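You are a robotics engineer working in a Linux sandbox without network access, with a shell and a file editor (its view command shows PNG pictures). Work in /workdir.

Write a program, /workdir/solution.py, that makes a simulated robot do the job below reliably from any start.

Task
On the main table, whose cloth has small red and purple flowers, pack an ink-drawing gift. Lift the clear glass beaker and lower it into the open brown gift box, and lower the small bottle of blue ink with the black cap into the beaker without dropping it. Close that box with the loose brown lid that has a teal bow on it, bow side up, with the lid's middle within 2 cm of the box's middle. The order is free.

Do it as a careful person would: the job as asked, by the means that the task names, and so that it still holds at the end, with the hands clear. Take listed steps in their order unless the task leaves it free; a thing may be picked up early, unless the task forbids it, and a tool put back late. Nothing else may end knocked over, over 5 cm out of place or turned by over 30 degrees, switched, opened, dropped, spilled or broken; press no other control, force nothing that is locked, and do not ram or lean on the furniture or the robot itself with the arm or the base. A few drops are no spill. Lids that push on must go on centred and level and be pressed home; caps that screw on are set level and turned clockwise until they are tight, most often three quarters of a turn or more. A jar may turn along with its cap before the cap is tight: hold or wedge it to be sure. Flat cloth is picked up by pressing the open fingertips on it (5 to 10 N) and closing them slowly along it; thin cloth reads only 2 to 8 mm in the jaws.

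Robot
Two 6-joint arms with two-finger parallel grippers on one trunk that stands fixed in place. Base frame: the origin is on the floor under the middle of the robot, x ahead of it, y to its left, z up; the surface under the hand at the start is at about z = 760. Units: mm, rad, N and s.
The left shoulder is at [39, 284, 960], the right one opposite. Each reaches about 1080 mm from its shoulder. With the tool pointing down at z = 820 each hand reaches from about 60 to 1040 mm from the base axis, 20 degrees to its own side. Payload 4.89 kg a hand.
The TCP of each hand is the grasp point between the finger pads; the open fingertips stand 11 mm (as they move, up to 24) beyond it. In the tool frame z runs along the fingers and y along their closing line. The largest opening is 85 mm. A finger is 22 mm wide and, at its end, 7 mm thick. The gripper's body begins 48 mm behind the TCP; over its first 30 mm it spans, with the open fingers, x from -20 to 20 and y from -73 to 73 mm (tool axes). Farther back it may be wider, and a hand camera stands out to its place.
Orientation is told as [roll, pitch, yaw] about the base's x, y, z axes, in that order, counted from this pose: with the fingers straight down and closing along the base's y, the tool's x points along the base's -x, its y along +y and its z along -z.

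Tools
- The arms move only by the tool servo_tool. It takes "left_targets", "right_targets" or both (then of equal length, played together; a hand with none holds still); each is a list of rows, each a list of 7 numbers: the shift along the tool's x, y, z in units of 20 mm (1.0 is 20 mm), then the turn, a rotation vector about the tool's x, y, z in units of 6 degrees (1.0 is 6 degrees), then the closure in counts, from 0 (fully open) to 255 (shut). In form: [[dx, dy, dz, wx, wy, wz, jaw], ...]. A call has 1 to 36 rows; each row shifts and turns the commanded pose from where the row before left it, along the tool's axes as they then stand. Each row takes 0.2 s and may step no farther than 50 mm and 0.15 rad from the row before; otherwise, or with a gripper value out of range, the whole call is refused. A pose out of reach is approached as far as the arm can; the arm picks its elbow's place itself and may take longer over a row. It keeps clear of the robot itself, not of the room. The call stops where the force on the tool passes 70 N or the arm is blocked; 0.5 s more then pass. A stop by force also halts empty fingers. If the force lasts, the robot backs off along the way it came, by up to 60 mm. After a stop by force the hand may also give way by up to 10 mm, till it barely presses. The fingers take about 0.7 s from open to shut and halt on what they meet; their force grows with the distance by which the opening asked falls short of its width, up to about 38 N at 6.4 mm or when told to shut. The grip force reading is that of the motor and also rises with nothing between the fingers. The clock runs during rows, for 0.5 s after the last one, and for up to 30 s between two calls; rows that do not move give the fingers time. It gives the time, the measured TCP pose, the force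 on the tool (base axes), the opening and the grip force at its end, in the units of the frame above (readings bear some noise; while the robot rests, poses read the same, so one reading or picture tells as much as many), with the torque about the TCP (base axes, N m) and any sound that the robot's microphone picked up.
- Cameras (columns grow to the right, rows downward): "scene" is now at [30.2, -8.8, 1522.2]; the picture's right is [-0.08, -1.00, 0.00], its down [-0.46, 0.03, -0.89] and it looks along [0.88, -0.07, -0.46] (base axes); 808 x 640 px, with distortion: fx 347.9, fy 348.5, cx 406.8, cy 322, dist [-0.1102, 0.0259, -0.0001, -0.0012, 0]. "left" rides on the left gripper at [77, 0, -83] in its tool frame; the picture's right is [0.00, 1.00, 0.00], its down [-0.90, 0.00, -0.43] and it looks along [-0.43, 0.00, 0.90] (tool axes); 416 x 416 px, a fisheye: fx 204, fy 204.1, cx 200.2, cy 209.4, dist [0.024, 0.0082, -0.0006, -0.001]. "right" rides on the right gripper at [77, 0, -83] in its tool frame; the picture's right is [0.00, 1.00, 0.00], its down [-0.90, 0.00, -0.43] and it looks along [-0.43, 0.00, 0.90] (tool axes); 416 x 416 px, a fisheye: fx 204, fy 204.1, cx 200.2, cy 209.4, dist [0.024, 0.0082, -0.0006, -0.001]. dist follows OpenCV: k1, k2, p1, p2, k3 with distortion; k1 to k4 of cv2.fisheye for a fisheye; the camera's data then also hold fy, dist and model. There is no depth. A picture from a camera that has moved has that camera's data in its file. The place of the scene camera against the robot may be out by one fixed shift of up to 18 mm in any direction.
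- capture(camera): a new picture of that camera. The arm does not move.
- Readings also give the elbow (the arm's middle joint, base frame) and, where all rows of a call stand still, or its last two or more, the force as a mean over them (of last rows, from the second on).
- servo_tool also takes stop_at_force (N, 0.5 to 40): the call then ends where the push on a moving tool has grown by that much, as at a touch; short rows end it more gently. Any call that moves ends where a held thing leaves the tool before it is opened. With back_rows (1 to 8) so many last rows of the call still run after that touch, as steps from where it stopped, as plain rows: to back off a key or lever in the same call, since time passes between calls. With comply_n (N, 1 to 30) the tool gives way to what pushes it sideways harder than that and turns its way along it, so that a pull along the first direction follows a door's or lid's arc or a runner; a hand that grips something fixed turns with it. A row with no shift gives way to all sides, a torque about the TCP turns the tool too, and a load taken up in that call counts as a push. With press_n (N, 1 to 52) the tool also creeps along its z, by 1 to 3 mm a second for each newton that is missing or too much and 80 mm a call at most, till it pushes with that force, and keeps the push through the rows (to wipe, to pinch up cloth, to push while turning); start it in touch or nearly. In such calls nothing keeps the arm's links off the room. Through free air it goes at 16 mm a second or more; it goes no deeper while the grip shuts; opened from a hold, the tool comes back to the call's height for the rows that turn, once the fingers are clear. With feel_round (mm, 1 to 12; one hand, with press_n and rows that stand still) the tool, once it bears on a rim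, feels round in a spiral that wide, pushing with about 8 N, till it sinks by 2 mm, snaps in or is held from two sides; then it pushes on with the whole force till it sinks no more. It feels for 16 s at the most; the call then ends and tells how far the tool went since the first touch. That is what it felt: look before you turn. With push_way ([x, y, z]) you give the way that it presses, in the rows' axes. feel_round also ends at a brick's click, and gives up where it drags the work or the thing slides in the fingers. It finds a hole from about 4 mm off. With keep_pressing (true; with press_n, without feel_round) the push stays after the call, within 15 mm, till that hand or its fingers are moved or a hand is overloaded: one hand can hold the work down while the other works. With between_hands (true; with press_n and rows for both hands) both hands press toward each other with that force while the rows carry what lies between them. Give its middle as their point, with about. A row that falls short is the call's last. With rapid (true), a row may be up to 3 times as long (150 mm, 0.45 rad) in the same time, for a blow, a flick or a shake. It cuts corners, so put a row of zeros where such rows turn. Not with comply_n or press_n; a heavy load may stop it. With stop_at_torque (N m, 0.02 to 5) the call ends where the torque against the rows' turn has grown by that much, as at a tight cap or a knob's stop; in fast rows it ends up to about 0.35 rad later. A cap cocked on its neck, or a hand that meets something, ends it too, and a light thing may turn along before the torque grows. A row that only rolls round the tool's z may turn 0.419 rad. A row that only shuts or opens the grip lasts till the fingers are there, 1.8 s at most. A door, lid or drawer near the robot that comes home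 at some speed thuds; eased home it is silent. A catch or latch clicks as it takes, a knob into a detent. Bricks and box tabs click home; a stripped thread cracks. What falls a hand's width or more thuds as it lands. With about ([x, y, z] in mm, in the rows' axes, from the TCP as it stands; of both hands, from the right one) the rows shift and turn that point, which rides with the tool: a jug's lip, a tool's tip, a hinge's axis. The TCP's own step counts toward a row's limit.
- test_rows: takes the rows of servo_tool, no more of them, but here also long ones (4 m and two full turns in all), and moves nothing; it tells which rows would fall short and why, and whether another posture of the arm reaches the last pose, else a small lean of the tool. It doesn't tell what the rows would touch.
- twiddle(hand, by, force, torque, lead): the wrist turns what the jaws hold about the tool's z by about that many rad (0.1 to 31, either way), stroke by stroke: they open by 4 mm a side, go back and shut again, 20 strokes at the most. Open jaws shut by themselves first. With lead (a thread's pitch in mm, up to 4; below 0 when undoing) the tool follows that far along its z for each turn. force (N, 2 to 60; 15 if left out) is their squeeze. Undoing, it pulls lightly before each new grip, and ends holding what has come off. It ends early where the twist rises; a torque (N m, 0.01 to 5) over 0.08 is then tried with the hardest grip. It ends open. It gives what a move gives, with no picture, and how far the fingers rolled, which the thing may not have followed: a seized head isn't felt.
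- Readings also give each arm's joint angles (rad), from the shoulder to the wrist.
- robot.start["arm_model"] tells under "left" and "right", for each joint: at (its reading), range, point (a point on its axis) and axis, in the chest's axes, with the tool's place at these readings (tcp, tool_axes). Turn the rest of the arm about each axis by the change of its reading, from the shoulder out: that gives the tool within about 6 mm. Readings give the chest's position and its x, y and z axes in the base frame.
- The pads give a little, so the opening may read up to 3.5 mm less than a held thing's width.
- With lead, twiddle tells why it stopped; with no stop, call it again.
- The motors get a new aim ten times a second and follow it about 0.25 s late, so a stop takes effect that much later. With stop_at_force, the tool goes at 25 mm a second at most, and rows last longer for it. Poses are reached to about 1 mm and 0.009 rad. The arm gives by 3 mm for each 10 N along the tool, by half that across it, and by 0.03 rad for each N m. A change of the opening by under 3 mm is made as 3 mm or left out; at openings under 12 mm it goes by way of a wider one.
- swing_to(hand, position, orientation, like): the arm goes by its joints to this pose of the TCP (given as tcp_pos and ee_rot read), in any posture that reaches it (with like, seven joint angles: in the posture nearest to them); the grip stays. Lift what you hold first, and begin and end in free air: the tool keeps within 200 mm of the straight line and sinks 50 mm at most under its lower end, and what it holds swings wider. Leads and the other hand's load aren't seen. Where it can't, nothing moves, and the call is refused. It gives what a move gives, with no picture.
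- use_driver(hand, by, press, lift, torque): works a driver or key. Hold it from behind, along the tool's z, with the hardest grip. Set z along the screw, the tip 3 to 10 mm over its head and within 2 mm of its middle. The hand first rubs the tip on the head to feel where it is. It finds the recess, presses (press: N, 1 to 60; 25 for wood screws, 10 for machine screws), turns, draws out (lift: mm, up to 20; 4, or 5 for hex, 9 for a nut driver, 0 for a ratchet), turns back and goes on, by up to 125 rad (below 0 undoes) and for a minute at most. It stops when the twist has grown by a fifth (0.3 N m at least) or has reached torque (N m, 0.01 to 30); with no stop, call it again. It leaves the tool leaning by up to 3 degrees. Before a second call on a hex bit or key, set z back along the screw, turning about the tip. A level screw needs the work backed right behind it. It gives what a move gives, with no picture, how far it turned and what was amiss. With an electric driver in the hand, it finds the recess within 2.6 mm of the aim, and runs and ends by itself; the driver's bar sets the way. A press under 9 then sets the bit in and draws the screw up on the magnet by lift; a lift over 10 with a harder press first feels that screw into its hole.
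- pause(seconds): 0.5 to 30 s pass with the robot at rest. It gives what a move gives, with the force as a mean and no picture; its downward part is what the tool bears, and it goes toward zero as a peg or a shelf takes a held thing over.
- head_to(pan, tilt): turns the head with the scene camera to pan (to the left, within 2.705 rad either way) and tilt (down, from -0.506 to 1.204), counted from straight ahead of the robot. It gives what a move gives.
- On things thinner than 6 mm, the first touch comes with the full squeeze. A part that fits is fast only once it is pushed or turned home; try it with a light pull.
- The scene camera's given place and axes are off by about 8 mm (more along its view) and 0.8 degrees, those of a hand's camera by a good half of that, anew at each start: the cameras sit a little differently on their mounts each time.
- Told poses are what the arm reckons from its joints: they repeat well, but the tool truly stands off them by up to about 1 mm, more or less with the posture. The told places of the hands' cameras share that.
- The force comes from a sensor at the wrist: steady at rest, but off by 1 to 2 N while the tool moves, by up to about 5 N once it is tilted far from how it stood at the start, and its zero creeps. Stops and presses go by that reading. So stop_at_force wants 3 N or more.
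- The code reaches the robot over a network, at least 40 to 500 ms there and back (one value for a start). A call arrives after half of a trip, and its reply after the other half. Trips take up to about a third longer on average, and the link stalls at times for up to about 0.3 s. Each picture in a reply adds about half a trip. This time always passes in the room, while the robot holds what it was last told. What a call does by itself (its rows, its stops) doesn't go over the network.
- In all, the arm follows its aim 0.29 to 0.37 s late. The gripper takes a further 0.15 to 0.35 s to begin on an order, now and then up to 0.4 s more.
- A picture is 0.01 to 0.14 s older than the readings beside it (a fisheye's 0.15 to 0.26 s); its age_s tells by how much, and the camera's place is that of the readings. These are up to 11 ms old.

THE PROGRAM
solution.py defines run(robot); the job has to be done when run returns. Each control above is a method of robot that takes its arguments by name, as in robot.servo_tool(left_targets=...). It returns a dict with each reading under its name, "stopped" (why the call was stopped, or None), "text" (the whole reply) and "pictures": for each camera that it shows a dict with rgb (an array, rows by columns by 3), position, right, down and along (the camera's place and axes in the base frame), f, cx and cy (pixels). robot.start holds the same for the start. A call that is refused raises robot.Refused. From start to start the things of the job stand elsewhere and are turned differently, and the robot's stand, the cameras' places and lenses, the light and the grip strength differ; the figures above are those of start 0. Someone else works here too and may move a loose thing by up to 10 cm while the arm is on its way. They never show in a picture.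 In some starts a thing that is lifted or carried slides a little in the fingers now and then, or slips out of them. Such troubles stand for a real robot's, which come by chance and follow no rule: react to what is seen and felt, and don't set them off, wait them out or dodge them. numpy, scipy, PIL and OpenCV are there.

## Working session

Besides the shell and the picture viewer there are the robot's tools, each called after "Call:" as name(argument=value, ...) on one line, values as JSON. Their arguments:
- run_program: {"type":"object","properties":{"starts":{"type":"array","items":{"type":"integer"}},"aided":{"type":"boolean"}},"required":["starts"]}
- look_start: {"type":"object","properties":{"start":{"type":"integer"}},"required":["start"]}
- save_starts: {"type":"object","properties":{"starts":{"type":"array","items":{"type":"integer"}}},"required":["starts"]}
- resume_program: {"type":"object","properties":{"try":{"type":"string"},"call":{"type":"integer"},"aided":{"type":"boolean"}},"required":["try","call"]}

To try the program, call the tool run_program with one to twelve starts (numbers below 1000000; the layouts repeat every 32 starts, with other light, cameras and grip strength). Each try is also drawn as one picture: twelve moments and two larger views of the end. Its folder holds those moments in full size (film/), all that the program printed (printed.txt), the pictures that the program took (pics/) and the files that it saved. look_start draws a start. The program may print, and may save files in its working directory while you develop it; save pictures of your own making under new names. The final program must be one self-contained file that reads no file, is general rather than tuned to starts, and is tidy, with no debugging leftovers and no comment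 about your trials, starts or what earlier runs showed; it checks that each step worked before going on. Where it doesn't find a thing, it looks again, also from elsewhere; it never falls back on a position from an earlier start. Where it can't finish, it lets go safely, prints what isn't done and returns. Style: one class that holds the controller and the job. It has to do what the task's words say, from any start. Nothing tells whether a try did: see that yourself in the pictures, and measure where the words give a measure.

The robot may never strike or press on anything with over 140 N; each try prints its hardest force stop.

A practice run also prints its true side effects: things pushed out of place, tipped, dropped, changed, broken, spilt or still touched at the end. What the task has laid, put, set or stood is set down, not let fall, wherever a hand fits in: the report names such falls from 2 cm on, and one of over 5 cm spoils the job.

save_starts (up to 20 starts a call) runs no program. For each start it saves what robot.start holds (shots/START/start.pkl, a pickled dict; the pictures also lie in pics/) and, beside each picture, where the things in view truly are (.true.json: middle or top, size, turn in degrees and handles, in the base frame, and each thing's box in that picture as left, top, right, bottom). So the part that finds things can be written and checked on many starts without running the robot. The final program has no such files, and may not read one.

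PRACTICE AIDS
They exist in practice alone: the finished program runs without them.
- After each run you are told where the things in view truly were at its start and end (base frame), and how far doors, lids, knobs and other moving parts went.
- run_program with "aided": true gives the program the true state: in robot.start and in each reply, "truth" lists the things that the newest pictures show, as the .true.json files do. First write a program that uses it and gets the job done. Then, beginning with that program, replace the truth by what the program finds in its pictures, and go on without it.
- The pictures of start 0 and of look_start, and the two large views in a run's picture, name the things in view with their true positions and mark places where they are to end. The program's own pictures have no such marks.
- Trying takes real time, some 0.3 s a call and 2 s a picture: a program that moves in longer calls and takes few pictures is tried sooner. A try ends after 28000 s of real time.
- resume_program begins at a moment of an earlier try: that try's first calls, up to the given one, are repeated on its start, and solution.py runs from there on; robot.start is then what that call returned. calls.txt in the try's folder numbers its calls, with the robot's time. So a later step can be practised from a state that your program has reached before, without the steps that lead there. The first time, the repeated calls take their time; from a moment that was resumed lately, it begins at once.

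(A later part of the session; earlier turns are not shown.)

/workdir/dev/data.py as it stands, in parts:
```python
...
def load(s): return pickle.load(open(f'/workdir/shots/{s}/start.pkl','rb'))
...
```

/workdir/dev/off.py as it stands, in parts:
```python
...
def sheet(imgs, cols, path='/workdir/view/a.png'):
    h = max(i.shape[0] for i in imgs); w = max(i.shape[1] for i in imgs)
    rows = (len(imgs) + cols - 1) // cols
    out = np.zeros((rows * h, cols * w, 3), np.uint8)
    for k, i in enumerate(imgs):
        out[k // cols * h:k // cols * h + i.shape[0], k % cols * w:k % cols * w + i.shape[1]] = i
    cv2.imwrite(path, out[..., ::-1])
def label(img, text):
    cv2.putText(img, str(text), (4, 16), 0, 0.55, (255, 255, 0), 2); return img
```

Call:
run_program(starts=[40101,40138,40175,40212,40249,40286,40323,40360,40397,40434,40471,40508])

```text
start 40101: the program ran to its end; ended at 145 s after 74 calls; force stops 0; side effects: none; picture: runs/020_start40101/film.png
truly, at the start (base frame, mm): glue size beaker middle [692.0, -258.0, 805.0], turned -48.0 degrees; cobalt ink bottle middle [506.0, -177.0, 799.0], turned 14.0 degrees; size beaker top [692.0, -258.0, 764.0], turned -48.0 degrees; gift box lid middle [827.0, 30.0, 776.0], turned -135.0 degrees; open gift box middle [1044.0, 80.0, 814.0], turned -130.0 degrees; block eraser middle [580.0, -269.0, 771.0], turned -65.0 degrees
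truly, at the end (base frame, mm): gift box lid middle [1043.0, 80.0, 868.0], turned -130.0 degrees; open gift box middle [1044.0, 80.0, 814.0], turned -130.0 degrees
The gift is packed.

start 40138: the program ran to its end; ended at 207 s after 84 calls; force stops 0; side effects: none; picture: runs/020_start40138/film.png
truly, at the start (base frame, mm): glue size beaker middle [792.0, 30.0, 805.0], turned -58.0 degrees; cobalt ink bottle middle [779.0, -120.0, 799.0], turned -48.0 degrees; size beaker top [792.0, 30.0, 764.0], turned -58.0 degrees; gift box lid middle [810.0, 236.0, 776.0], turned -135.0 degrees; open gift box middle [944.0, 111.0, 814.0], turned 94.0 degrees; block eraser middle [509.0, -269.0, 771.0], turned -65.0 degrees; silk flower sprig middle [834.0, -339.0, 780.0], turned -125.0 degrees
truly, at the end (base frame, mm): size beaker top [945.0, 94.0, 768.0], turned -60.0 degrees; gift box lid middle [946.0, 113.0, 868.0], turned -86.0 degrees; open gift box middle [944.0, 111.0, 814.0], turned 94.0 degrees
The gift is packed.

start 40175: the program ran to its end; ended at 136 s after 72 calls; force stops 0; side effects: none; picture: runs/020_start40175/film.png
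truly, at the start (base frame, mm): glue size beaker middle [631.0, 303.0, 805.0], turned 51.0 degrees; open gift box top [500.0, 780.0, 762.0], turned -90.0 degrees; cobalt ink bottle middle [580.0, 146.0, 799.0], turned 74.0 degrees; size beaker top [631.0, 303.0, 764.0], turned 51.0 degrees; gift box lid middle [419.0, 610.0, 776.0], turned -90.0 degrees; open gift box middle [500.0, 780.0, 814.0], turned -90.0 degrees; block eraser middle [500.0, 170.0, 771.0], turned -20.0 degrees
truly, at the end (base frame, mm): gift box lid middle [499.0, 779.0, 868.0], turned -90.0 degrees; sold stamp middle [620.0, 600.0, 796.0], turned -90.0 degrees
The gift is packed.

start 40212: the program ran to its end; ended at 159 s after 74 calls; force stops 0; side effects: none; picture: runs/020_start40212/film.png
truly, at the start (base frame, mm): glue size beaker middle [692.0, -35.0, 805.0], turned 41.0 degrees; cobalt ink bottle middle [573.0, 64.0, 799.0], turned -73.0 degrees; size beaker top [692.0, -35.0, 764.0], turned 41.0 degrees; gift box lid middle [729.0, 172.0, 776.0], turned -135.0 degrees; open gift box middle [824.0, 323.0, 814.0], turned -137.0 degrees; block eraser middle [509.0, -198.0, 771.0], turned -65.0 degrees
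truly, at the end (base frame, mm): gift box lid middle [825.0, 322.0, 868.0], turned -138.0 degrees; open gift box middle [824.0, 323.0, 814.0], turned -137.0 degrees
The gift is packed.

start 40249: the program ran to its end; ended at 185 s after 76 calls; force stops 0; side effects: none; picture: runs/020_start40249/film.png
truly, at the start (base frame, mm): glue size beaker middle [646.0, 62.0, 805.0], turned 164.0 degrees; cobalt ink bottle middle [626.0, -250.0, 799.0], turned 43.0 degrees; size beaker top [646.0, 62.0, 764.0], turned 164.0 degrees; gift box lid middle [1046.0, 132.0, 776.0], turned -135.0 degrees; open gift box middle [885.0, 262.0, 814.0], turned 131.0 degrees; block eraser middle [544.0, -233.0, 771.0], turned -65.0 degrees
truly, at the end (base frame, mm): gift box lid middle [885.0, 262.0, 868.0], turned 131.0 degrees; open gift box middle [885.0, 262.0, 814.0], turned 131.0 degrees
The gift is packed.

start 40286: the program ran to its end; ended at 153 s after 73 calls; force stops 0; side effects: none; picture: runs/020_start40286/film.png
truly, at the start (base frame, mm): glue size beaker middle [656.0, -309.0, 805.0], turned -168.0 degrees; cobalt ink bottle middle [529.0, -58.0, 799.0], turned 27.0 degrees; size beaker top [656.0, -309.0, 764.0], turned -168.0 degrees; gift box lid middle [795.0, -88.0, 776.0], turned -135.0 degrees; open gift box middle [976.0, 198.0, 814.0], turned -135.0 degrees; block eraser middle [545.0, -233.0, 771.0], turned -65.0 degrees
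truly, at the end (base frame, mm): gift box lid middle [977.0, 197.0, 868.0], turned -135.0 degrees; open gift box middle [976.0, 198.0, 814.0], turned -135.0 degrees
The gift is packed.

start 40323: the program ran to its end; ended at 153 s after 74 calls; force stops 0; side effects: none; picture: runs/020_start40323/film.png
truly, at the start (base frame, mm): glue size beaker middle [783.0, -134.0, 805.0], turned -59.0 degrees; cobalt ink bottle middle [566.0, -132.0, 799.0], turned -109.0 degrees; size beaker top [783.0, -134.0, 764.0], turned -59.0 degrees; gift box lid middle [697.0, 136.0, 776.0], turned -135.0 degrees; open gift box middle [934.0, 211.0, 814.0], turned 134.0 degrees; block eraser middle [509.0, -198.0, 771.0], turned -65.0 degrees; silk flower sprig middle [834.0, -269.0, 780.0], turned -125.0 degrees
truly, at the end (base frame, mm): gift box lid middle [935.0, 213.0, 868.0], turned -45.0 degrees; open gift box middle [934.0, 211.0, 814.0], turned 134.0 degrees
The gift is packed.

start 40360: the program ran to its end; ended at 158 s after 74 calls; force stops 0; side effects: none; picture: runs/020_start40360/film.png
truly, at the start (base frame, mm): glue size beaker middle [613.0, -148.0, 805.0], turned 119.0 degrees; cobalt ink bottle middle [433.0, -175.0, 799.0], turned -81.0 degrees; size beaker top [613.0, -148.0, 764.0], turned 119.0 degrees; gift box lid middle [832.0, 36.0, 776.0], turned -135.0 degrees; open gift box middle [902.0, 226.0, 814.0], turned 172.0 degrees; block eraser middle [545.0, -233.0, 771.0], turned -65.0 degrees
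truly, at the end (base frame, mm): gift box lid middle [902.0, 227.0, 868.0], turned 171.0 degrees; open gift box middle [902.0, 226.0, 814.0], turned 172.0 degrees
The gift is packed.

start 40397: the program ran to its end; ended at 148 s after 74 calls; force stops 0; side effects: none; picture: runs/020_start40397/film.png
truly, at the start (base frame, mm): glue size beaker middle [727.0, -75.0, 805.0], turned 170.0 degrees; cobalt ink bottle middle [740.0, -380.0, 799.0], turned 36.0 degrees; size beaker top [727.0, -75.0, 764.0], turned 170.0 degrees; gift box lid middle [817.0, 79.0, 776.0], turned -135.0 degrees; open gift box middle [1011.0, 163.0, 814.0], turned -135.0 degrees; block eraser middle [580.0, -269.0, 771.0], turned -65.0 degrees; silk flower sprig middle [905.0, -339.0, 780.0], turned -125.0 degrees
truly, at the end (base frame, mm): gift box lid middle [1010.0, 165.0, 868.0], turned -135.0 degrees; open gift box middle [1011.0, 163.0, 814.0], turned -135.0 degrees
The gift is packed.

start 40434: the program ran to its end; ended at 153 s after 76 calls; force stops 0; side effects: none; picture: runs/020_start40434/film.png
truly, at the start (base frame, mm): glue size beaker middle [831.0, -76.0, 805.0], turned -78.0 degrees; cobalt ink bottle middle [716.0, -18.0, 799.0], turned -149.0 degrees; size beaker top [831.0, -76.0, 764.0], turned -78.0 degrees; gift box lid middle [791.0, 65.0, 776.0], turned -135.0 degrees; open gift box middle [999.0, 185.0, 814.0], turned 165.0 degrees; block eraser middle [580.0, -198.0, 771.0], turned -65.0 degrees
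truly, at the end (base frame, mm): gift box lid middle [998.0, 184.0, 868.0], turned 165.0 degrees; open gift box middle [999.0, 185.0, 814.0], turned 165.0 degrees
The gift is packed.

start 40471: the program ran to its end; ended at 175 s after 75 calls; force stops 0; side effects: none; picture: runs/020_start40471/film.png
truly, at the start (base frame, mm): glue size beaker middle [484.0, -34.0, 805.0], turned -26.0 degrees; cobalt ink bottle middle [653.0, -286.0, 799.0], turned -16.0 degrees; size beaker top [484.0, -34.0, 764.0], turned -26.0 degrees; gift box lid middle [793.0, 52.0, 776.0], turned -135.0 degrees; open gift box middle [927.0, 233.0, 814.0], turned 142.0 degrees; block eraser middle [509.0, -198.0, 771.0], turned -65.0 degrees
truly, at the end (base frame, mm): open gift box top [927.0, 233.0, 762.0], turned 142.0 degrees; gift box lid middle [927.0, 233.0, 868.0], turned -38.0 degrees; open gift box middle [927.0, 233.0, 814.0], turned 142.0 degrees
The gift is packed.

start 40508: the program ran to its end; ended at 150 s after 72 calls; force stops 0; side effects: none; picture: runs/020_start40508/film.png
truly, at the start (base frame, mm): glue size beaker middle [589.0, 411.0, 805.0], turned 8.0 degrees; open gift box top [620.0, 915.0, 762.0], turned 83.0 degrees; cobalt ink bottle middle [576.0, 76.0, 799.0], turned -106.0 degrees; size beaker top [589.0, 411.0, 764.0], turned 8.0 degrees; gift box lid middle [530.0, 584.0, 776.0], turned -90.0 degrees; open gift box middle [620.0, 915.0, 814.0], turned 83.0 degrees; block eraser middle [500.0, 170.0, 771.0], turned -20.0 degrees; sold stamp middle [620.0, 600.0, 796.0], turned -90.0 degrees
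truly, at the end (base frame, mm): gift box lid middle [619.0, 914.0, 868.0], turned -97.0 degrees; open gift box middle [620.0, 915.0, 814.0], turned 83.0 degrees; sold stamp middle [620.0, 600.0, 796.0], turned -90.0 degrees
The gift is packed.
```

```bash
cd /workdir && ls runs/020_start40101/pics | tail -4 && cat > dev/verify.py <<'E'
import sys,glob,json,numpy as np,cv2
from off import M,sheet,label
ims=[]
for d in sorted(glob.glob(f'/workdir/runs/{sys.argv[1]}_*')):
    P=sorted(glob.glob(d+'/pics/*left.png')); J=[json.load(open(p[:-4]+'.json')) for p in P]
    pos=lambda j:np.array(j['position'],float)
    last=pos(J[-1]); pick=None
    for p,j in zip(P[:-1],J[:-1]):
        im=cv2.imread(p)[...,::-1].astype(int); c=im[40:260,110:310]
        blue=((c[...,2]-c[...,0]>30)&(c[...,2]-c[...,1]>20)).sum()
        if np.linalg.norm(pos(j)[:2]-last[:2])<45 and abs(pos(j)[2]-last[2]+10)<6 and blue>15: pick=p
    for p in (pick,P[-1]):
        im=cv2.imread(p)[...,::-1][30:270,80:320].copy() if p else np.zeros((240,240,3),np.uint8)
        ims.append(label(im,d.split('start')[-1]))
sheet(ims,6)
E
cd dev && python3 verify.py 020
```

```text
087_left.json
087_left.png
092_left.json
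092_left.png
```

View /workdir/view/a.png

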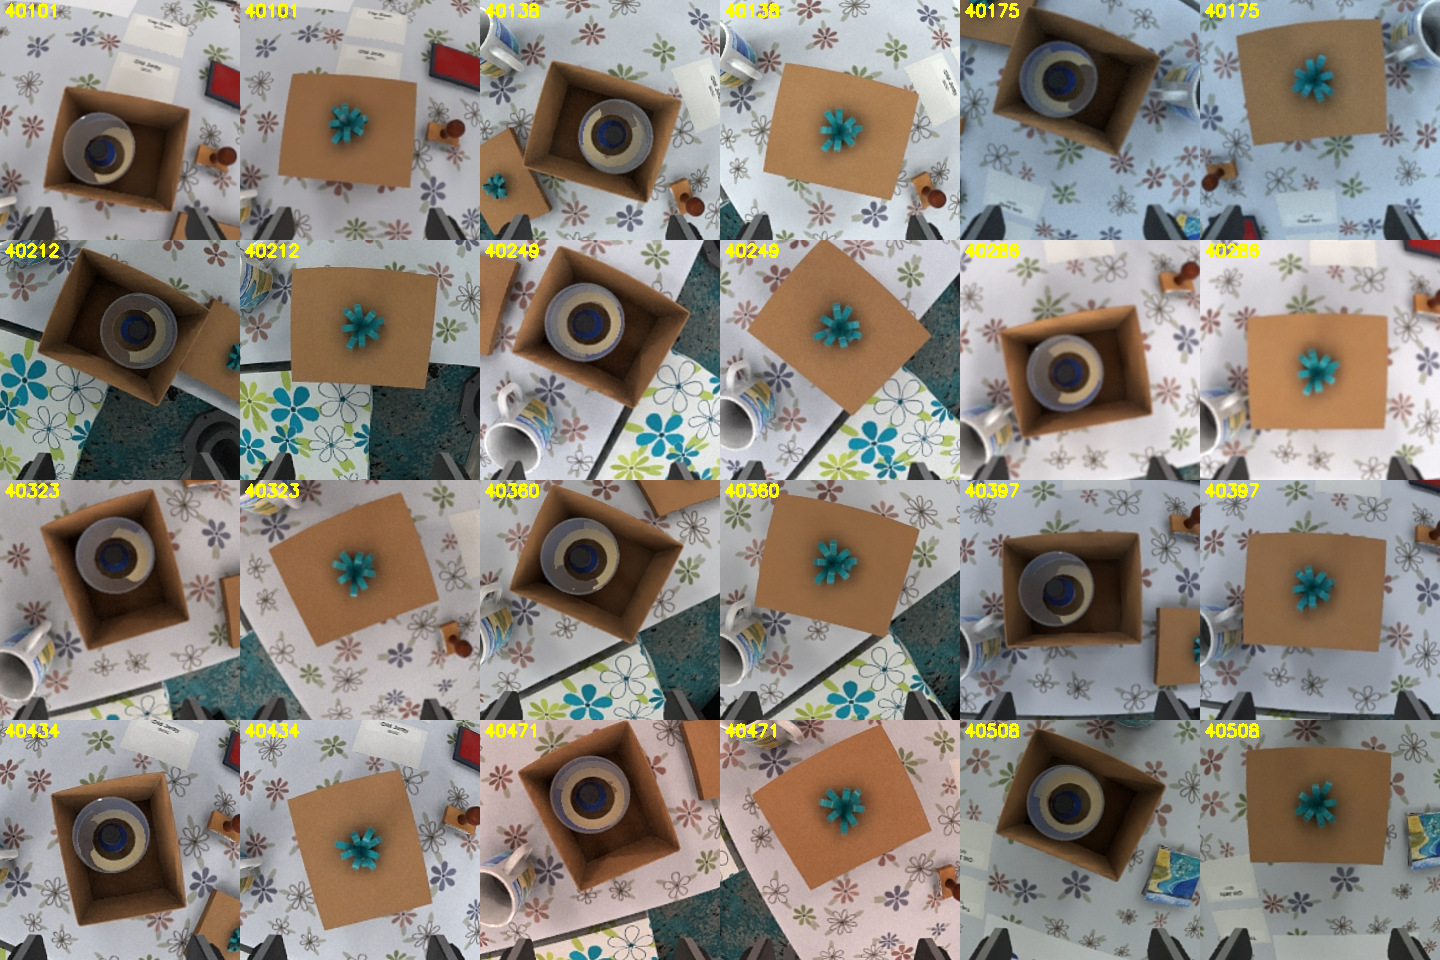

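Call:
run_program(starts=[50016,50017,50018,50020,50022,50023,50025,50027,50028,50030])

```text
start 50016: the program ran to its end; ended at 159 s after 74 calls; force stops 0; side effects: none; picture: runs/021_start50016/film.png
truly, at the start (base frame, mm): glue size beaker middle [769.0, -158.0, 805.0], turned -131.0 degrees; cobalt ink bottle middle [726.0, -35.0, 799.0], turned -109.0 degrees; size beaker top [769.0, -158.0, 764.0], turned -131.0 degrees; gift box lid middle [767.0, 185.0, 776.0], turned -135.0 degrees; open gift box middle [976.0, 198.0, 814.0], turned -135.0 degrees; block eraser middle [544.0, -233.0, 771.0], turned -65.0 degrees
truly, at the end (base frame, mm): gift box lid middle [976.0, 197.0, 868.0], turned -134.0 degrees; open gift box middle [976.0, 198.0, 814.0], turned -135.0 degrees
The gift is packed.

start 50017: the program ran to its end; ended at 161 s after 73 calls; force stops 0; side effects: none; picture: runs/021_start50017/film.png
truly, at the start (base frame, mm): glue size beaker middle [783.0, -211.0, 805.0], turned -84.0 degrees; open gift box top [811.0, 189.0, 762.0], turned 45.0 degrees; cobalt ink bottle middle [407.0, -206.0, 799.0], turned -92.0 degrees; size beaker top [783.0, -211.0, 764.0], turned -84.0 degrees; gift box lid middle [646.0, 23.0, 776.0], turned -135.0 degrees; open gift box middle [811.0, 189.0, 814.0], turned 45.0 degrees; block eraser middle [509.0, -269.0, 771.0], turned -65.0 degrees
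truly, at the end (base frame, mm): gift box lid middle [810.0, 188.0, 868.0], turned -136.0 degrees; open gift box middle [811.0, 189.0, 814.0], turned 45.0 degrees
The gift is packed.

start 50018: the program ran to its end; ended at 148 s after 74 calls; force stops 0; side effects: none; picture: runs/021_start50018/film.png
truly, at the start (base frame, mm): glue size beaker middle [686.0, -10.0, 805.0], turned -65.0 degrees; cobalt ink bottle middle [856.0, -165.0, 799.0], turned 66.0 degrees; size beaker top [686.0, -10.0, 764.0], turned -65.0 degrees; gift box lid middle [763.0, 146.0, 776.0], turned -135.0 degrees; open gift box middle [976.0, 198.0, 814.0], turned -135.0 degrees; block eraser middle [544.0, -233.0, 771.0], turned -65.0 degrees
truly, at the end (base frame, mm): size beaker top [962.0, 188.0, 768.0], turned -34.0 degrees; gift box lid middle [977.0, 197.0, 868.0], turned -135.0 degrees; open gift box middle [976.0, 198.0, 814.0], turned -135.0 degrees
The gift is packed.

start 50020: the program ran to its end; ended at 158 s after 73 calls; force stops 0; side effects: none; picture: runs/021_start50020/film.png
truly, at the start (base frame, mm): glue size beaker middle [819.0, -162.0, 805.0], turned -46.0 degrees; cobalt ink bottle middle [642.0, -97.0, 799.0], turned 59.0 degrees; size beaker top [819.0, -162.0, 764.0], turned -46.0 degrees; gift box lid middle [781.0, 143.0, 776.0], turned -135.0 degrees; open gift box middle [976.0, 198.0, 814.0], turned -135.0 degrees; block eraser middle [545.0, -233.0, 771.0], turned -65.0 degrees
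truly, at the end (base frame, mm): gift box lid middle [977.0, 196.0, 868.0], turned -135.0 degrees; open gift box middle [976.0, 198.0, 814.0], turned -135.0 degrees
The gift is packed.

start 50022: the program ran to its end; ended at 152 s after 73 calls; force stops 0; side effects: none; picture: runs/021_start50022/film.png
truly, at the start (base frame, mm): glue size beaker middle [673.0, -141.0, 805.0], turned 111.0 degrees; cobalt ink bottle middle [598.0, -283.0, 799.0], turned 59.0 degrees; size beaker top [673.0, -141.0, 764.0], turned 111.0 degrees; gift box lid middle [658.0, 49.0, 776.0], turned -135.0 degrees; open gift box middle [940.0, 163.0, 814.0], turned -135.0 degrees; block eraser middle [509.0, -269.0, 771.0], turned -65.0 degrees; silk flower sprig middle [834.0, -339.0, 780.0], turned -125.0 degrees
truly, at the end (base frame, mm): gift box lid middle [941.0, 162.0, 868.0], turned -135.0 degrees; open gift box middle [940.0, 163.0, 814.0], turned -135.0 degrees
The gift is packed.

start 50023: the program ran to its end; ended at 138 s after 73 calls; force stops 0; side effects: none; picture: runs/021_start50023/film.png
truly, at the start (base frame, mm): glue size beaker middle [774.0, 6.0, 805.0], turned -16.0 degrees; cobalt ink bottle middle [700.0, -188.0, 799.0], turned -156.0 degrees; size beaker top [774.0, 6.0, 764.0], turned -16.0 degrees; gift box lid middle [643.0, 127.0, 776.0], turned -135.0 degrees; open gift box middle [835.0, 230.0, 814.0], turned -164.0 degrees; block eraser middle [509.0, -198.0, 771.0], turned -65.0 degrees
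truly, at the end (base frame, mm): gift box lid middle [834.0, 228.0, 868.0], turned -164.0 degrees; open gift box middle [835.0, 230.0, 814.0], turned -164.0 degrees
The gift is packed.

start 50025: the program ran to its end; ended at 151 s after 73 calls; force stops 0; side effects: none; picture: runs/021_start50025/film.png
truly, at the start (base frame, mm): glue size beaker middle [642.0, -307.0, 805.0], turned 151.0 degrees; cobalt ink bottle middle [453.0, -344.0, 799.0], turned -155.0 degrees; size beaker top [642.0, -307.0, 764.0], turned 151.0 degrees; gift box lid middle [679.0, -18.0, 776.0], turned -135.0 degrees; open gift box middle [985.0, 63.0, 814.0], turned -140.0 degrees; block eraser middle [509.0, -269.0, 771.0], turned -65.0 degrees
truly, at the end (base frame, mm): gift box lid middle [985.0, 63.0, 868.0], turned -140.0 degrees; open gift box middle [985.0, 63.0, 814.0], turned -140.0 degrees
The gift is packed.

start 50027: the program ran to its end; ended at 148 s after 75 calls; force stops 0; side effects: none; picture: runs/021_start50027/film.png
truly, at the start (base frame, mm): glue size beaker middle [563.0, -8.0, 805.0], turned -94.0 degrees; cobalt ink bottle middle [890.0, -109.0, 799.0], turned 102.0 degrees; size beaker top [563.0, -8.0, 764.0], turned -94.0 degrees; gift box lid middle [851.0, 62.0, 776.0], turned -135.0 degrees; open gift box middle [1068.0, 126.0, 814.0], turned 48.0 degrees; block eraser middle [580.0, -198.0, 771.0], turned -65.0 degrees; silk flower sprig middle [905.0, -269.0, 780.0], turned -125.0 degrees; paint tray middle [856.0, -516.0, 772.0], turned -135.0 degrees
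truly, at the end (base frame, mm): gift box lid middle [1068.0, 126.0, 868.0], turned -132.0 degrees; open gift box middle [1068.0, 126.0, 814.0], turned 48.0 degrees
The gift is packed.

start 50028: the program ran to its end; ended at 139 s after 73 calls; force stops 0; side effects: none; picture: runs/021_start50028/film.png
truly, at the start (base frame, mm): glue size beaker middle [751.0, -71.0, 805.0], turned -49.0 degrees; cobalt ink bottle middle [734.0, -191.0, 799.0], turned 48.0 degrees; size beaker top [751.0, -71.0, 764.0], turned -49.0 degrees; gift box lid middle [875.0, 71.0, 776.0], turned -135.0 degrees; open gift box middle [908.0, 317.0, 814.0], turned 42.0 degrees; block eraser middle [580.0, -198.0, 771.0], turned -65.0 degrees
truly, at the end (base frame, mm): gift box lid middle [907.0, 315.0, 868.0], turned -139.0 degrees; open gift box middle [908.0, 317.0, 814.0], turned 42.0 degrees
The gift is packed.

start 50030: the program ran to its end; ended at 148 s after 73 calls; force stops 0; side effects: none; picture: runs/021_start50030/film.png
truly, at the start (base frame, mm): glue size beaker middle [636.0, -228.0, 805.0], turned 171.0 degrees; cobalt ink bottle middle [651.0, -108.0, 799.0], turned -155.0 degrees; size beaker top [636.0, -228.0, 764.0], turned 171.0 degrees; gift box lid middle [653.0, 90.0, 776.0], turned -135.0 degrees; open gift box middle [823.0, 223.0, 814.0], turned 110.0 degrees; block eraser middle [509.0, -198.0, 771.0], turned -65.0 degrees; silk flower sprig middle [834.0, -269.0, 780.0], turned -125.0 degrees
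truly, at the end (base frame, mm): gift box lid middle [825.0, 223.0, 868.0], turned -70.0 degrees; open gift box middle [823.0, 223.0, 814.0], turned 110.0 degrees
The gift is packed.
```

Call:
run_program(starts=[50032,50033,50035,50037,50038,50040,50042,50043,50045,50047])

```text
start 50032: the program ran to its end; ended at 179 s after 75 calls; force stops 0; side effects: none; picture: runs/022_start50032/film.png
truly, at the start (base frame, mm): glue size beaker middle [750.0, -266.0, 805.0], turned 43.0 degrees; cobalt ink bottle middle [772.0, -146.0, 799.0], turned 53.0 degrees; size beaker top [750.0, -266.0, 764.0], turned 43.0 degrees; gift box lid middle [706.0, 92.0, 776.0], turned -135.0 degrees; open gift box middle [850.0, 201.0, 814.0], turned -88.0 degrees; block eraser middle [580.0, -198.0, 771.0], turned -65.0 degrees
truly, at the end (base frame, mm): gift box lid middle [850.0, 201.0, 868.0], turned -88.0 degrees; open gift box middle [850.0, 201.0, 814.0], turned -88.0 degrees
The gift is packed.

start 50033: the program ran to its end; ended at 172 s after 77 calls; force stops 0; side effects: none; picture: runs/022_start50033/film.png
truly, at the start (base frame, mm): glue size beaker middle [552.0, -104.0, 805.0], turned -77.0 degrees; cobalt ink bottle middle [528.0, -335.0, 799.0], turned -77.0 degrees; size beaker top [552.0, -104.0, 764.0], turned -77.0 degrees; gift box lid middle [699.0, 40.0, 776.0], turned -135.0 degrees; open gift box middle [871.0, -1.0, 814.0], turned -43.0 degrees; block eraser middle [580.0, -269.0, 771.0], turned -65.0 degrees
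truly, at the end (base frame, mm): glue size beaker middle [885.0, -9.0, 809.0], turned -63.0 degrees; open gift box top [871.0, -1.0, 762.0], turned -43.0 degrees; cobalt ink bottle middle [885.0, -9.0, 807.0], turned -60.0 degrees; size beaker top [885.0, -9.0, 768.0], turned -63.0 degrees; gift box lid middle [871.0, -1.0, 868.0], turned -43.0 degrees; open gift box middle [871.0, -1.0, 814.0], turned -43.0 degrees
The gift is packed.

start 50035: the program ran to its end; ended at 188 s after 75 calls; force stops 0; side effects: none; picture: runs/022_start50035/film.png
truly, at the start (base frame, mm): glue size beaker middle [617.0, -72.0, 805.0], turned -34.0 degrees; cobalt ink bottle middle [818.0, -226.0, 799.0], turned 9.0 degrees; size beaker top [617.0, -72.0, 764.0], turned -34.0 degrees; gift box lid middle [801.0, 127.0, 776.0], turned -135.0 degrees; open gift box middle [1021.0, 81.0, 814.0], turned 102.0 degrees; block eraser middle [580.0, -269.0, 771.0], turned -65.0 degrees
truly, at the end (base frame, mm): gift box lid middle [1022.0, 80.0, 868.0], turned -78.0 degrees; open gift box middle [1021.0, 81.0, 814.0], turned 102.0 degrees
The gift is packed.

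start 50037: the program ran to its end; ended at 151 s after 74 calls; force stops 0; side effects: none; picture: runs/022_start50037/film.png
truly, at the start (base frame, mm): glue size beaker middle [569.0, -134.0, 805.0], turned 69.0 degrees; cobalt ink bottle middle [466.0, -211.0, 799.0], turned 162.0 degrees; size beaker top [569.0, -134.0, 764.0], turned 69.0 degrees; gift box lid middle [673.0, 52.0, 776.0], turned -135.0 degrees; open gift box middle [896.0, 115.0, 814.0], turned -55.0 degrees; block eraser middle [509.0, -269.0, 771.0], turned -65.0 degrees
truly, at the end (base frame, mm): gift box lid middle [896.0, 116.0, 868.0], turned -55.0 degrees; open gift box middle [896.0, 115.0, 814.0], turned -55.0 degrees
The gift is packed.

start 50038: the program ran to its end; ended at 163 s after 74 calls; force stops 0; side effects: none; picture: runs/022_start50038/film.png
truly, at the start (base frame, mm): glue size beaker middle [815.0, 7.0, 805.0], turned 116.0 degrees; cobalt ink bottle middle [791.0, -187.0, 799.0], turned 136.0 degrees; size beaker top [815.0, 7.0, 764.0], turned 116.0 degrees; gift box lid middle [600.0, 10.0, 776.0], turned -135.0 degrees; open gift box middle [813.0, 242.0, 814.0], turned -131.0 degrees; block eraser middle [509.0, -269.0, 771.0], turned -65.0 degrees
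truly, at the end (base frame, mm): gift box lid middle [812.0, 243.0, 868.0], turned -131.0 degrees; open gift box middle [813.0, 242.0, 814.0], turned -131.0 degrees
The gift is packed.

start 50040: the program ran to its end; ended at 169 s after 81 calls; force stops 0; side effects: none; picture: runs/022_start50040/film.png
truly, at the start (base frame, mm): glue size beaker middle [621.0, -115.0, 805.0], turned 54.0 degrees; cobalt ink bottle middle [517.0, -169.0, 799.0], turned 132.0 degrees; size beaker top [621.0, -115.0, 764.0], turned 54.0 degrees; gift box lid middle [819.0, -58.0, 776.0], turned -135.0 degrees; open gift box middle [1060.0, 80.0, 814.0], turned -26.0 degrees; block eraser middle [580.0, -269.0, 771.0], turned -65.0 degrees; silk flower sprig middle [905.0, -339.0, 780.0], turned -125.0 degrees; paint tray middle [856.0, -587.0, 772.0], turned -135.0 degrees
truly, at the end (base frame, mm): open gift box top [1060.0, 80.0, 762.0], turned -26.0 degrees; size beaker top [1063.0, 90.0, 768.0], turned 72.0 degrees; gift box lid middle [1060.0, 80.0, 868.0], turned 154.0 degrees; open gift box middle [1060.0, 80.0, 814.0], turned -26.0 degrees
The gift is packed.

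start 50042: the program ran to its end; ended at 158 s after 75 calls; force stops 0; side effects: none; picture: runs/022_start50042/film.png
truly, at the start (base frame, mm): glue size beaker middle [900.0, -149.0, 805.0], turned -60.0 degrees; cobalt ink bottle middle [655.0, -116.0, 799.0], turned 102.0 degrees; size beaker top [900.0, -149.0, 764.0], turned -60.0 degrees; gift box lid middle [841.0, 20.0, 776.0], turned -135.0 degrees; open gift box middle [1050.0, 115.0, 814.0], turned 131.0 degrees; block eraser middle [580.0, -269.0, 771.0], turned -65.0 degrees
truly, at the end (base frame, mm): gift box lid middle [1050.0, 116.0, 868.0], turned 131.0 degrees; open gift box middle [1050.0, 115.0, 814.0], turned 131.0 degrees
The gift is packed.

start 50043: the program ran to its end; ended at 149 s after 73 calls; force stops 0; side effects: none; picture: runs/022_start50043/film.png
truly, at the start (base frame, mm): glue size beaker middle [770.0, -170.0, 805.0], turned 125.0 degrees; cobalt ink bottle middle [713.0, -351.0, 799.0], turned 77.0 degrees; size beaker top [770.0, -170.0, 764.0], turned 125.0 degrees; gift box lid middle [696.0, 45.0, 776.0], turned -135.0 degrees; open gift box middle [915.0, 132.0, 814.0], turned 76.0 degrees; block eraser middle [580.0, -198.0, 771.0], turned -65.0 degrees
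truly, at the end (base frame, mm): gift box lid middle [916.0, 131.0, 868.0], turned -103.0 degrees; open gift box middle [915.0, 132.0, 814.0], turned 76.0 degrees
The gift is packed.

start 50045: the program ran to its end; ended at 145 s after 75 calls; force stops 0; side effects: none; picture: runs/022_start50045/film.png
truly, at the start (base frame, mm): glue size beaker middle [750.0, -245.0, 805.0], turned -27.0 degrees; cobalt ink bottle middle [849.0, -180.0, 799.0], turned -139.0 degrees; size beaker top [750.0, -245.0, 764.0], turned -27.0 degrees; gift box lid middle [688.0, 49.0, 776.0], turned -135.0 degrees; open gift box middle [789.0, 205.0, 814.0], turned -120.0 degrees; block eraser middle [545.0, -233.0, 771.0], turned -65.0 degrees; silk flower sprig middle [870.0, -304.0, 780.0], turned -125.0 degrees; paint tray middle [820.0, -551.0, 772.0], turned -135.0 degrees
truly, at the end (base frame, mm): gift box lid middle [789.0, 205.0, 868.0], turned -119.0 degrees; open gift box middle [789.0, 205.0, 814.0], turned -120.0 degrees
The gift is packed.

start 50047: the program ran to its end; ended at 156 s after 73 calls; force stops 0; side effects: none; picture: runs/022_start50047/film.png
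truly, at the start (base frame, mm): glue size beaker middle [639.0, -199.0, 805.0], turned -40.0 degrees; cobalt ink bottle middle [614.0, -105.0, 799.0], turned 48.0 degrees; size beaker top [639.0, -199.0, 764.0], turned -40.0 degrees; gift box lid middle [718.0, 42.0, 776.0], turned -135.0 degrees; open gift box middle [890.0, 163.0, 814.0], turned -9.0 degrees; block eraser middle [509.0, -269.0, 771.0], turned -65.0 degrees; silk flower sprig middle [834.0, -339.0, 780.0], turned -125.0 degrees
truly, at the end (base frame, mm): size beaker top [902.0, 158.0, 768.0], turned -39.0 degrees; gift box lid middle [890.0, 162.0, 868.0], turned 171.0 degrees; open gift box middle [890.0, 163.0, 814.0], turned -9.0 degrees
The gift is packed.
```

```bash
cd /workdir && md5sum solution.py dev/main.py runs/020_start40101/solution.py runs/022_start50047/solution.py && cat runs/02[012]_*/printed.txt | sort | uniq -c && cd dev && sed -i 's/sheet(ims,6)/sheet(ims,8)/' verify.py && python3 verify.py '02[12]'
```

```text
e8ecfc330d421ab0efab2d5d06153e17  solution.py
e8ecfc330d421ab0efab2d5d06153e17  dev/main.py
e8ecfc330d421ab0efab2d5d06153e17  runs/020_start40101/solution.py
e8ecfc330d421ab0efab2d5d06153e17  runs/022_start50047/solution.py
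     32 The gift is packed.
```

View /workdir/view/a.png

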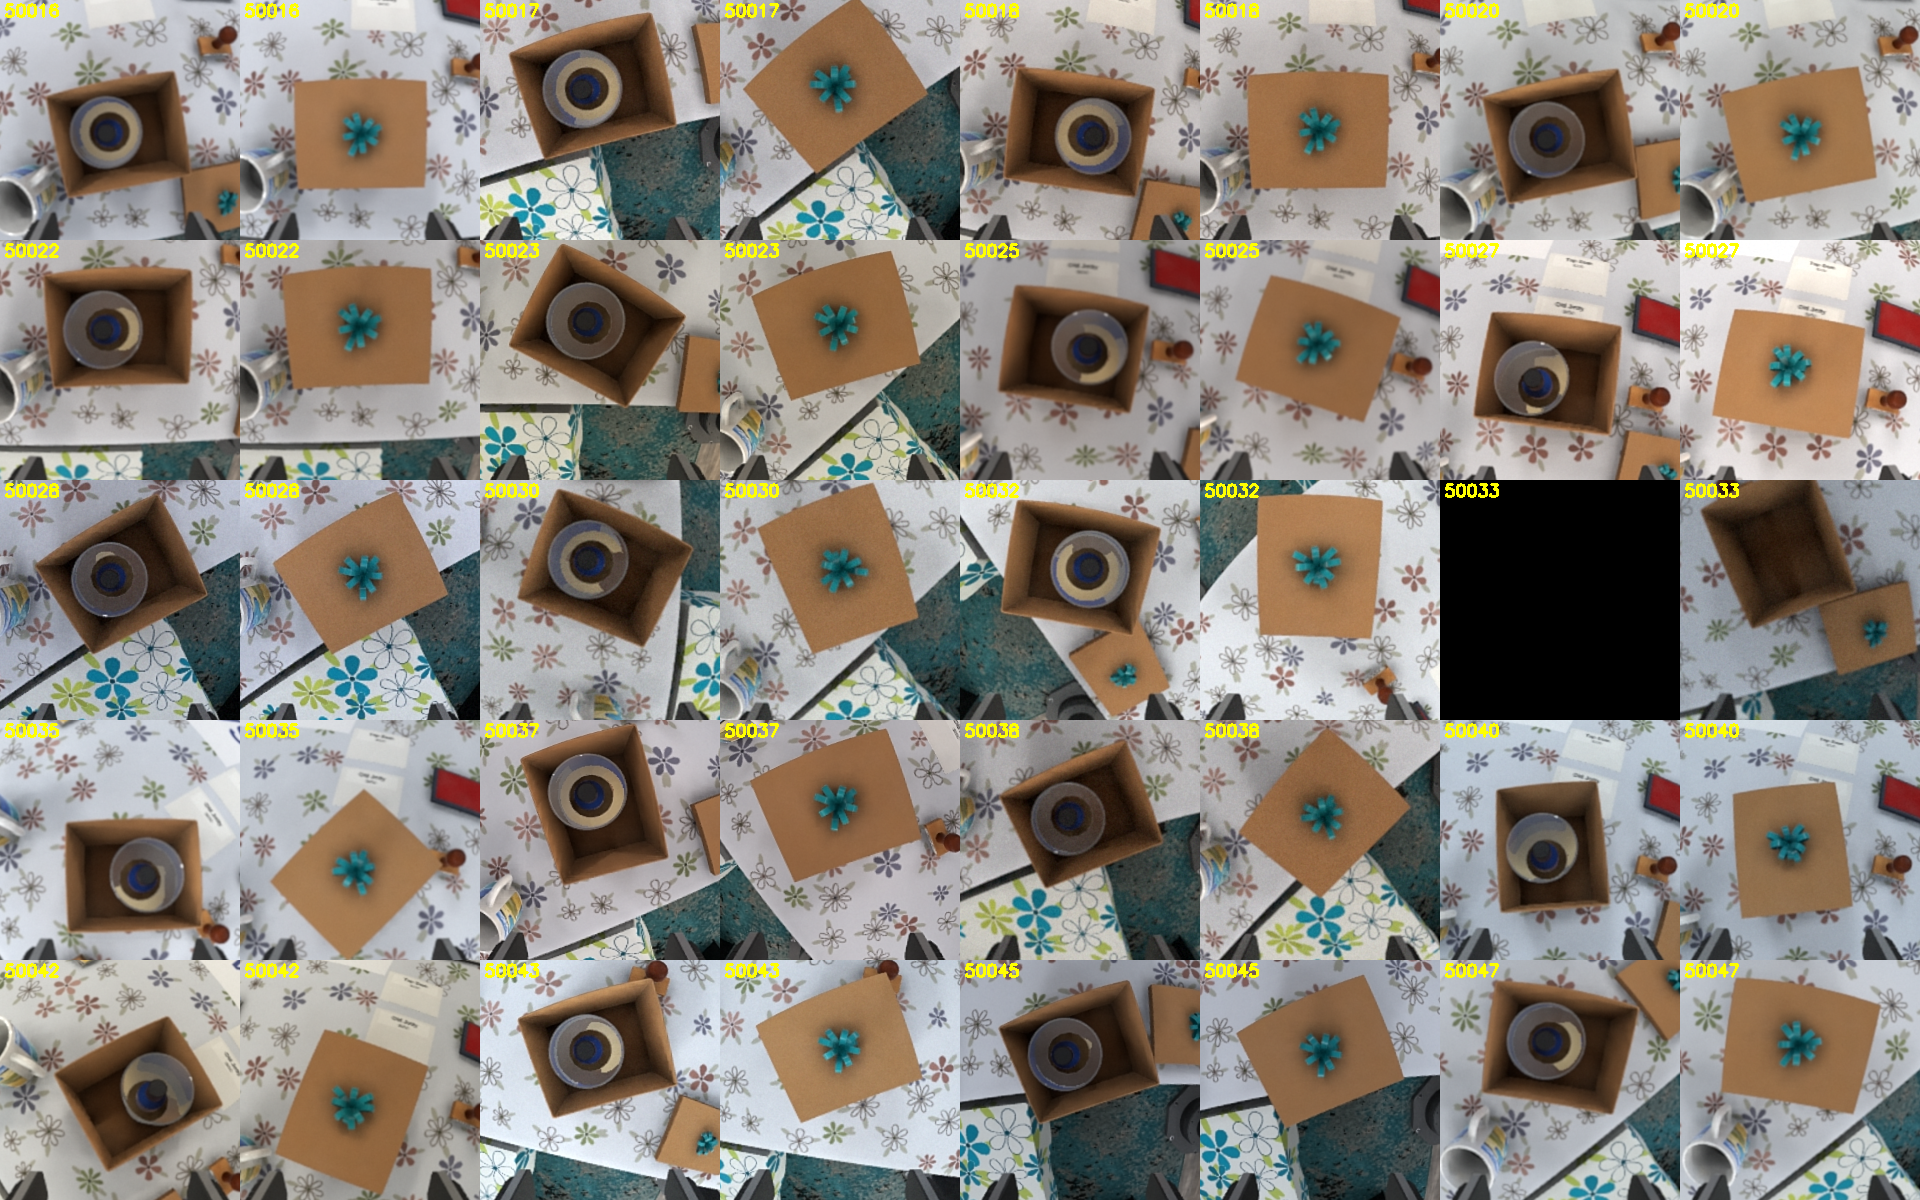

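```bash
cd /workdir/dev && ls ../runs/022_start50033/pics/*.png | xargs -n1 basename | tr '\n' ' ' && python3 - <<'E'
import glob,cv2
from off import sheet,label
P=sorted(glob.glob('/workdir/runs/022_start50033/pics/*right.png'))[-8:]
sheet([label(cv2.resize(cv2.imread(p)[...,::-1],(300,300)),p.split('/')[-1]) for p in P],4)
E
```

```text
000_left.png 000_right.png 000_scene.png 004_right.png 006_right.png 009_right.png 011_right.png 014_right.png 016_right.png 022_right.png 025_right.png 033_right.png 038_left.png 040_left.png 043_left.png 045_left.png 049_right.png 054_right.png 060_right.png 063_right.png 070_right.png 073_right.png 077_right.png 083_right.png 087_right.png 089_right.png 093_right.png 097_right.png 
```

View /workdir/view/a.png

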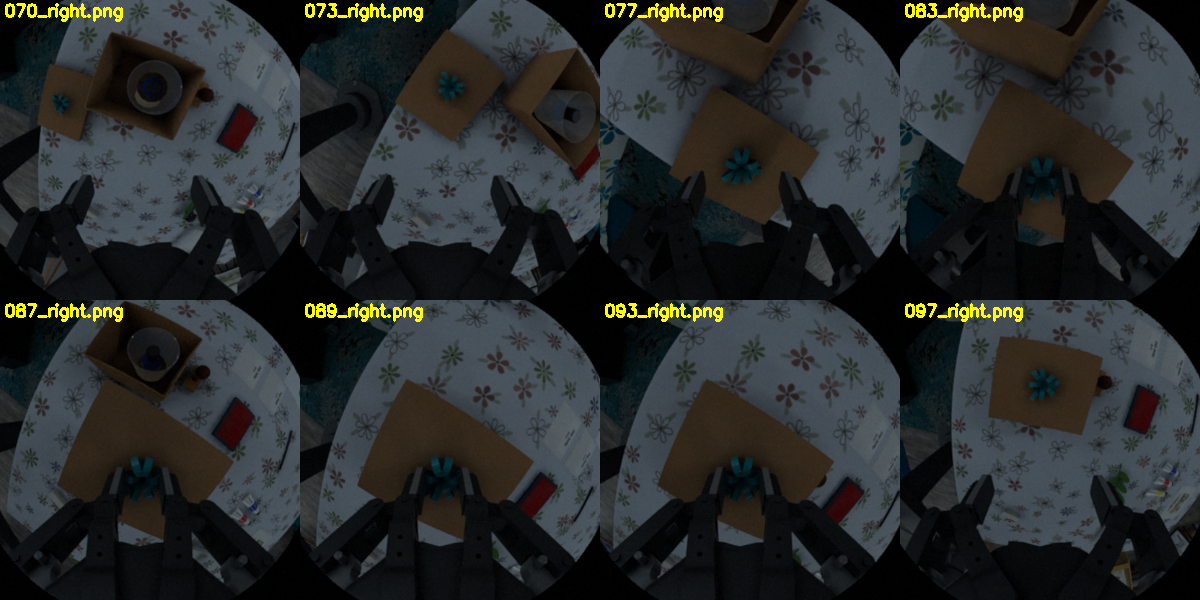

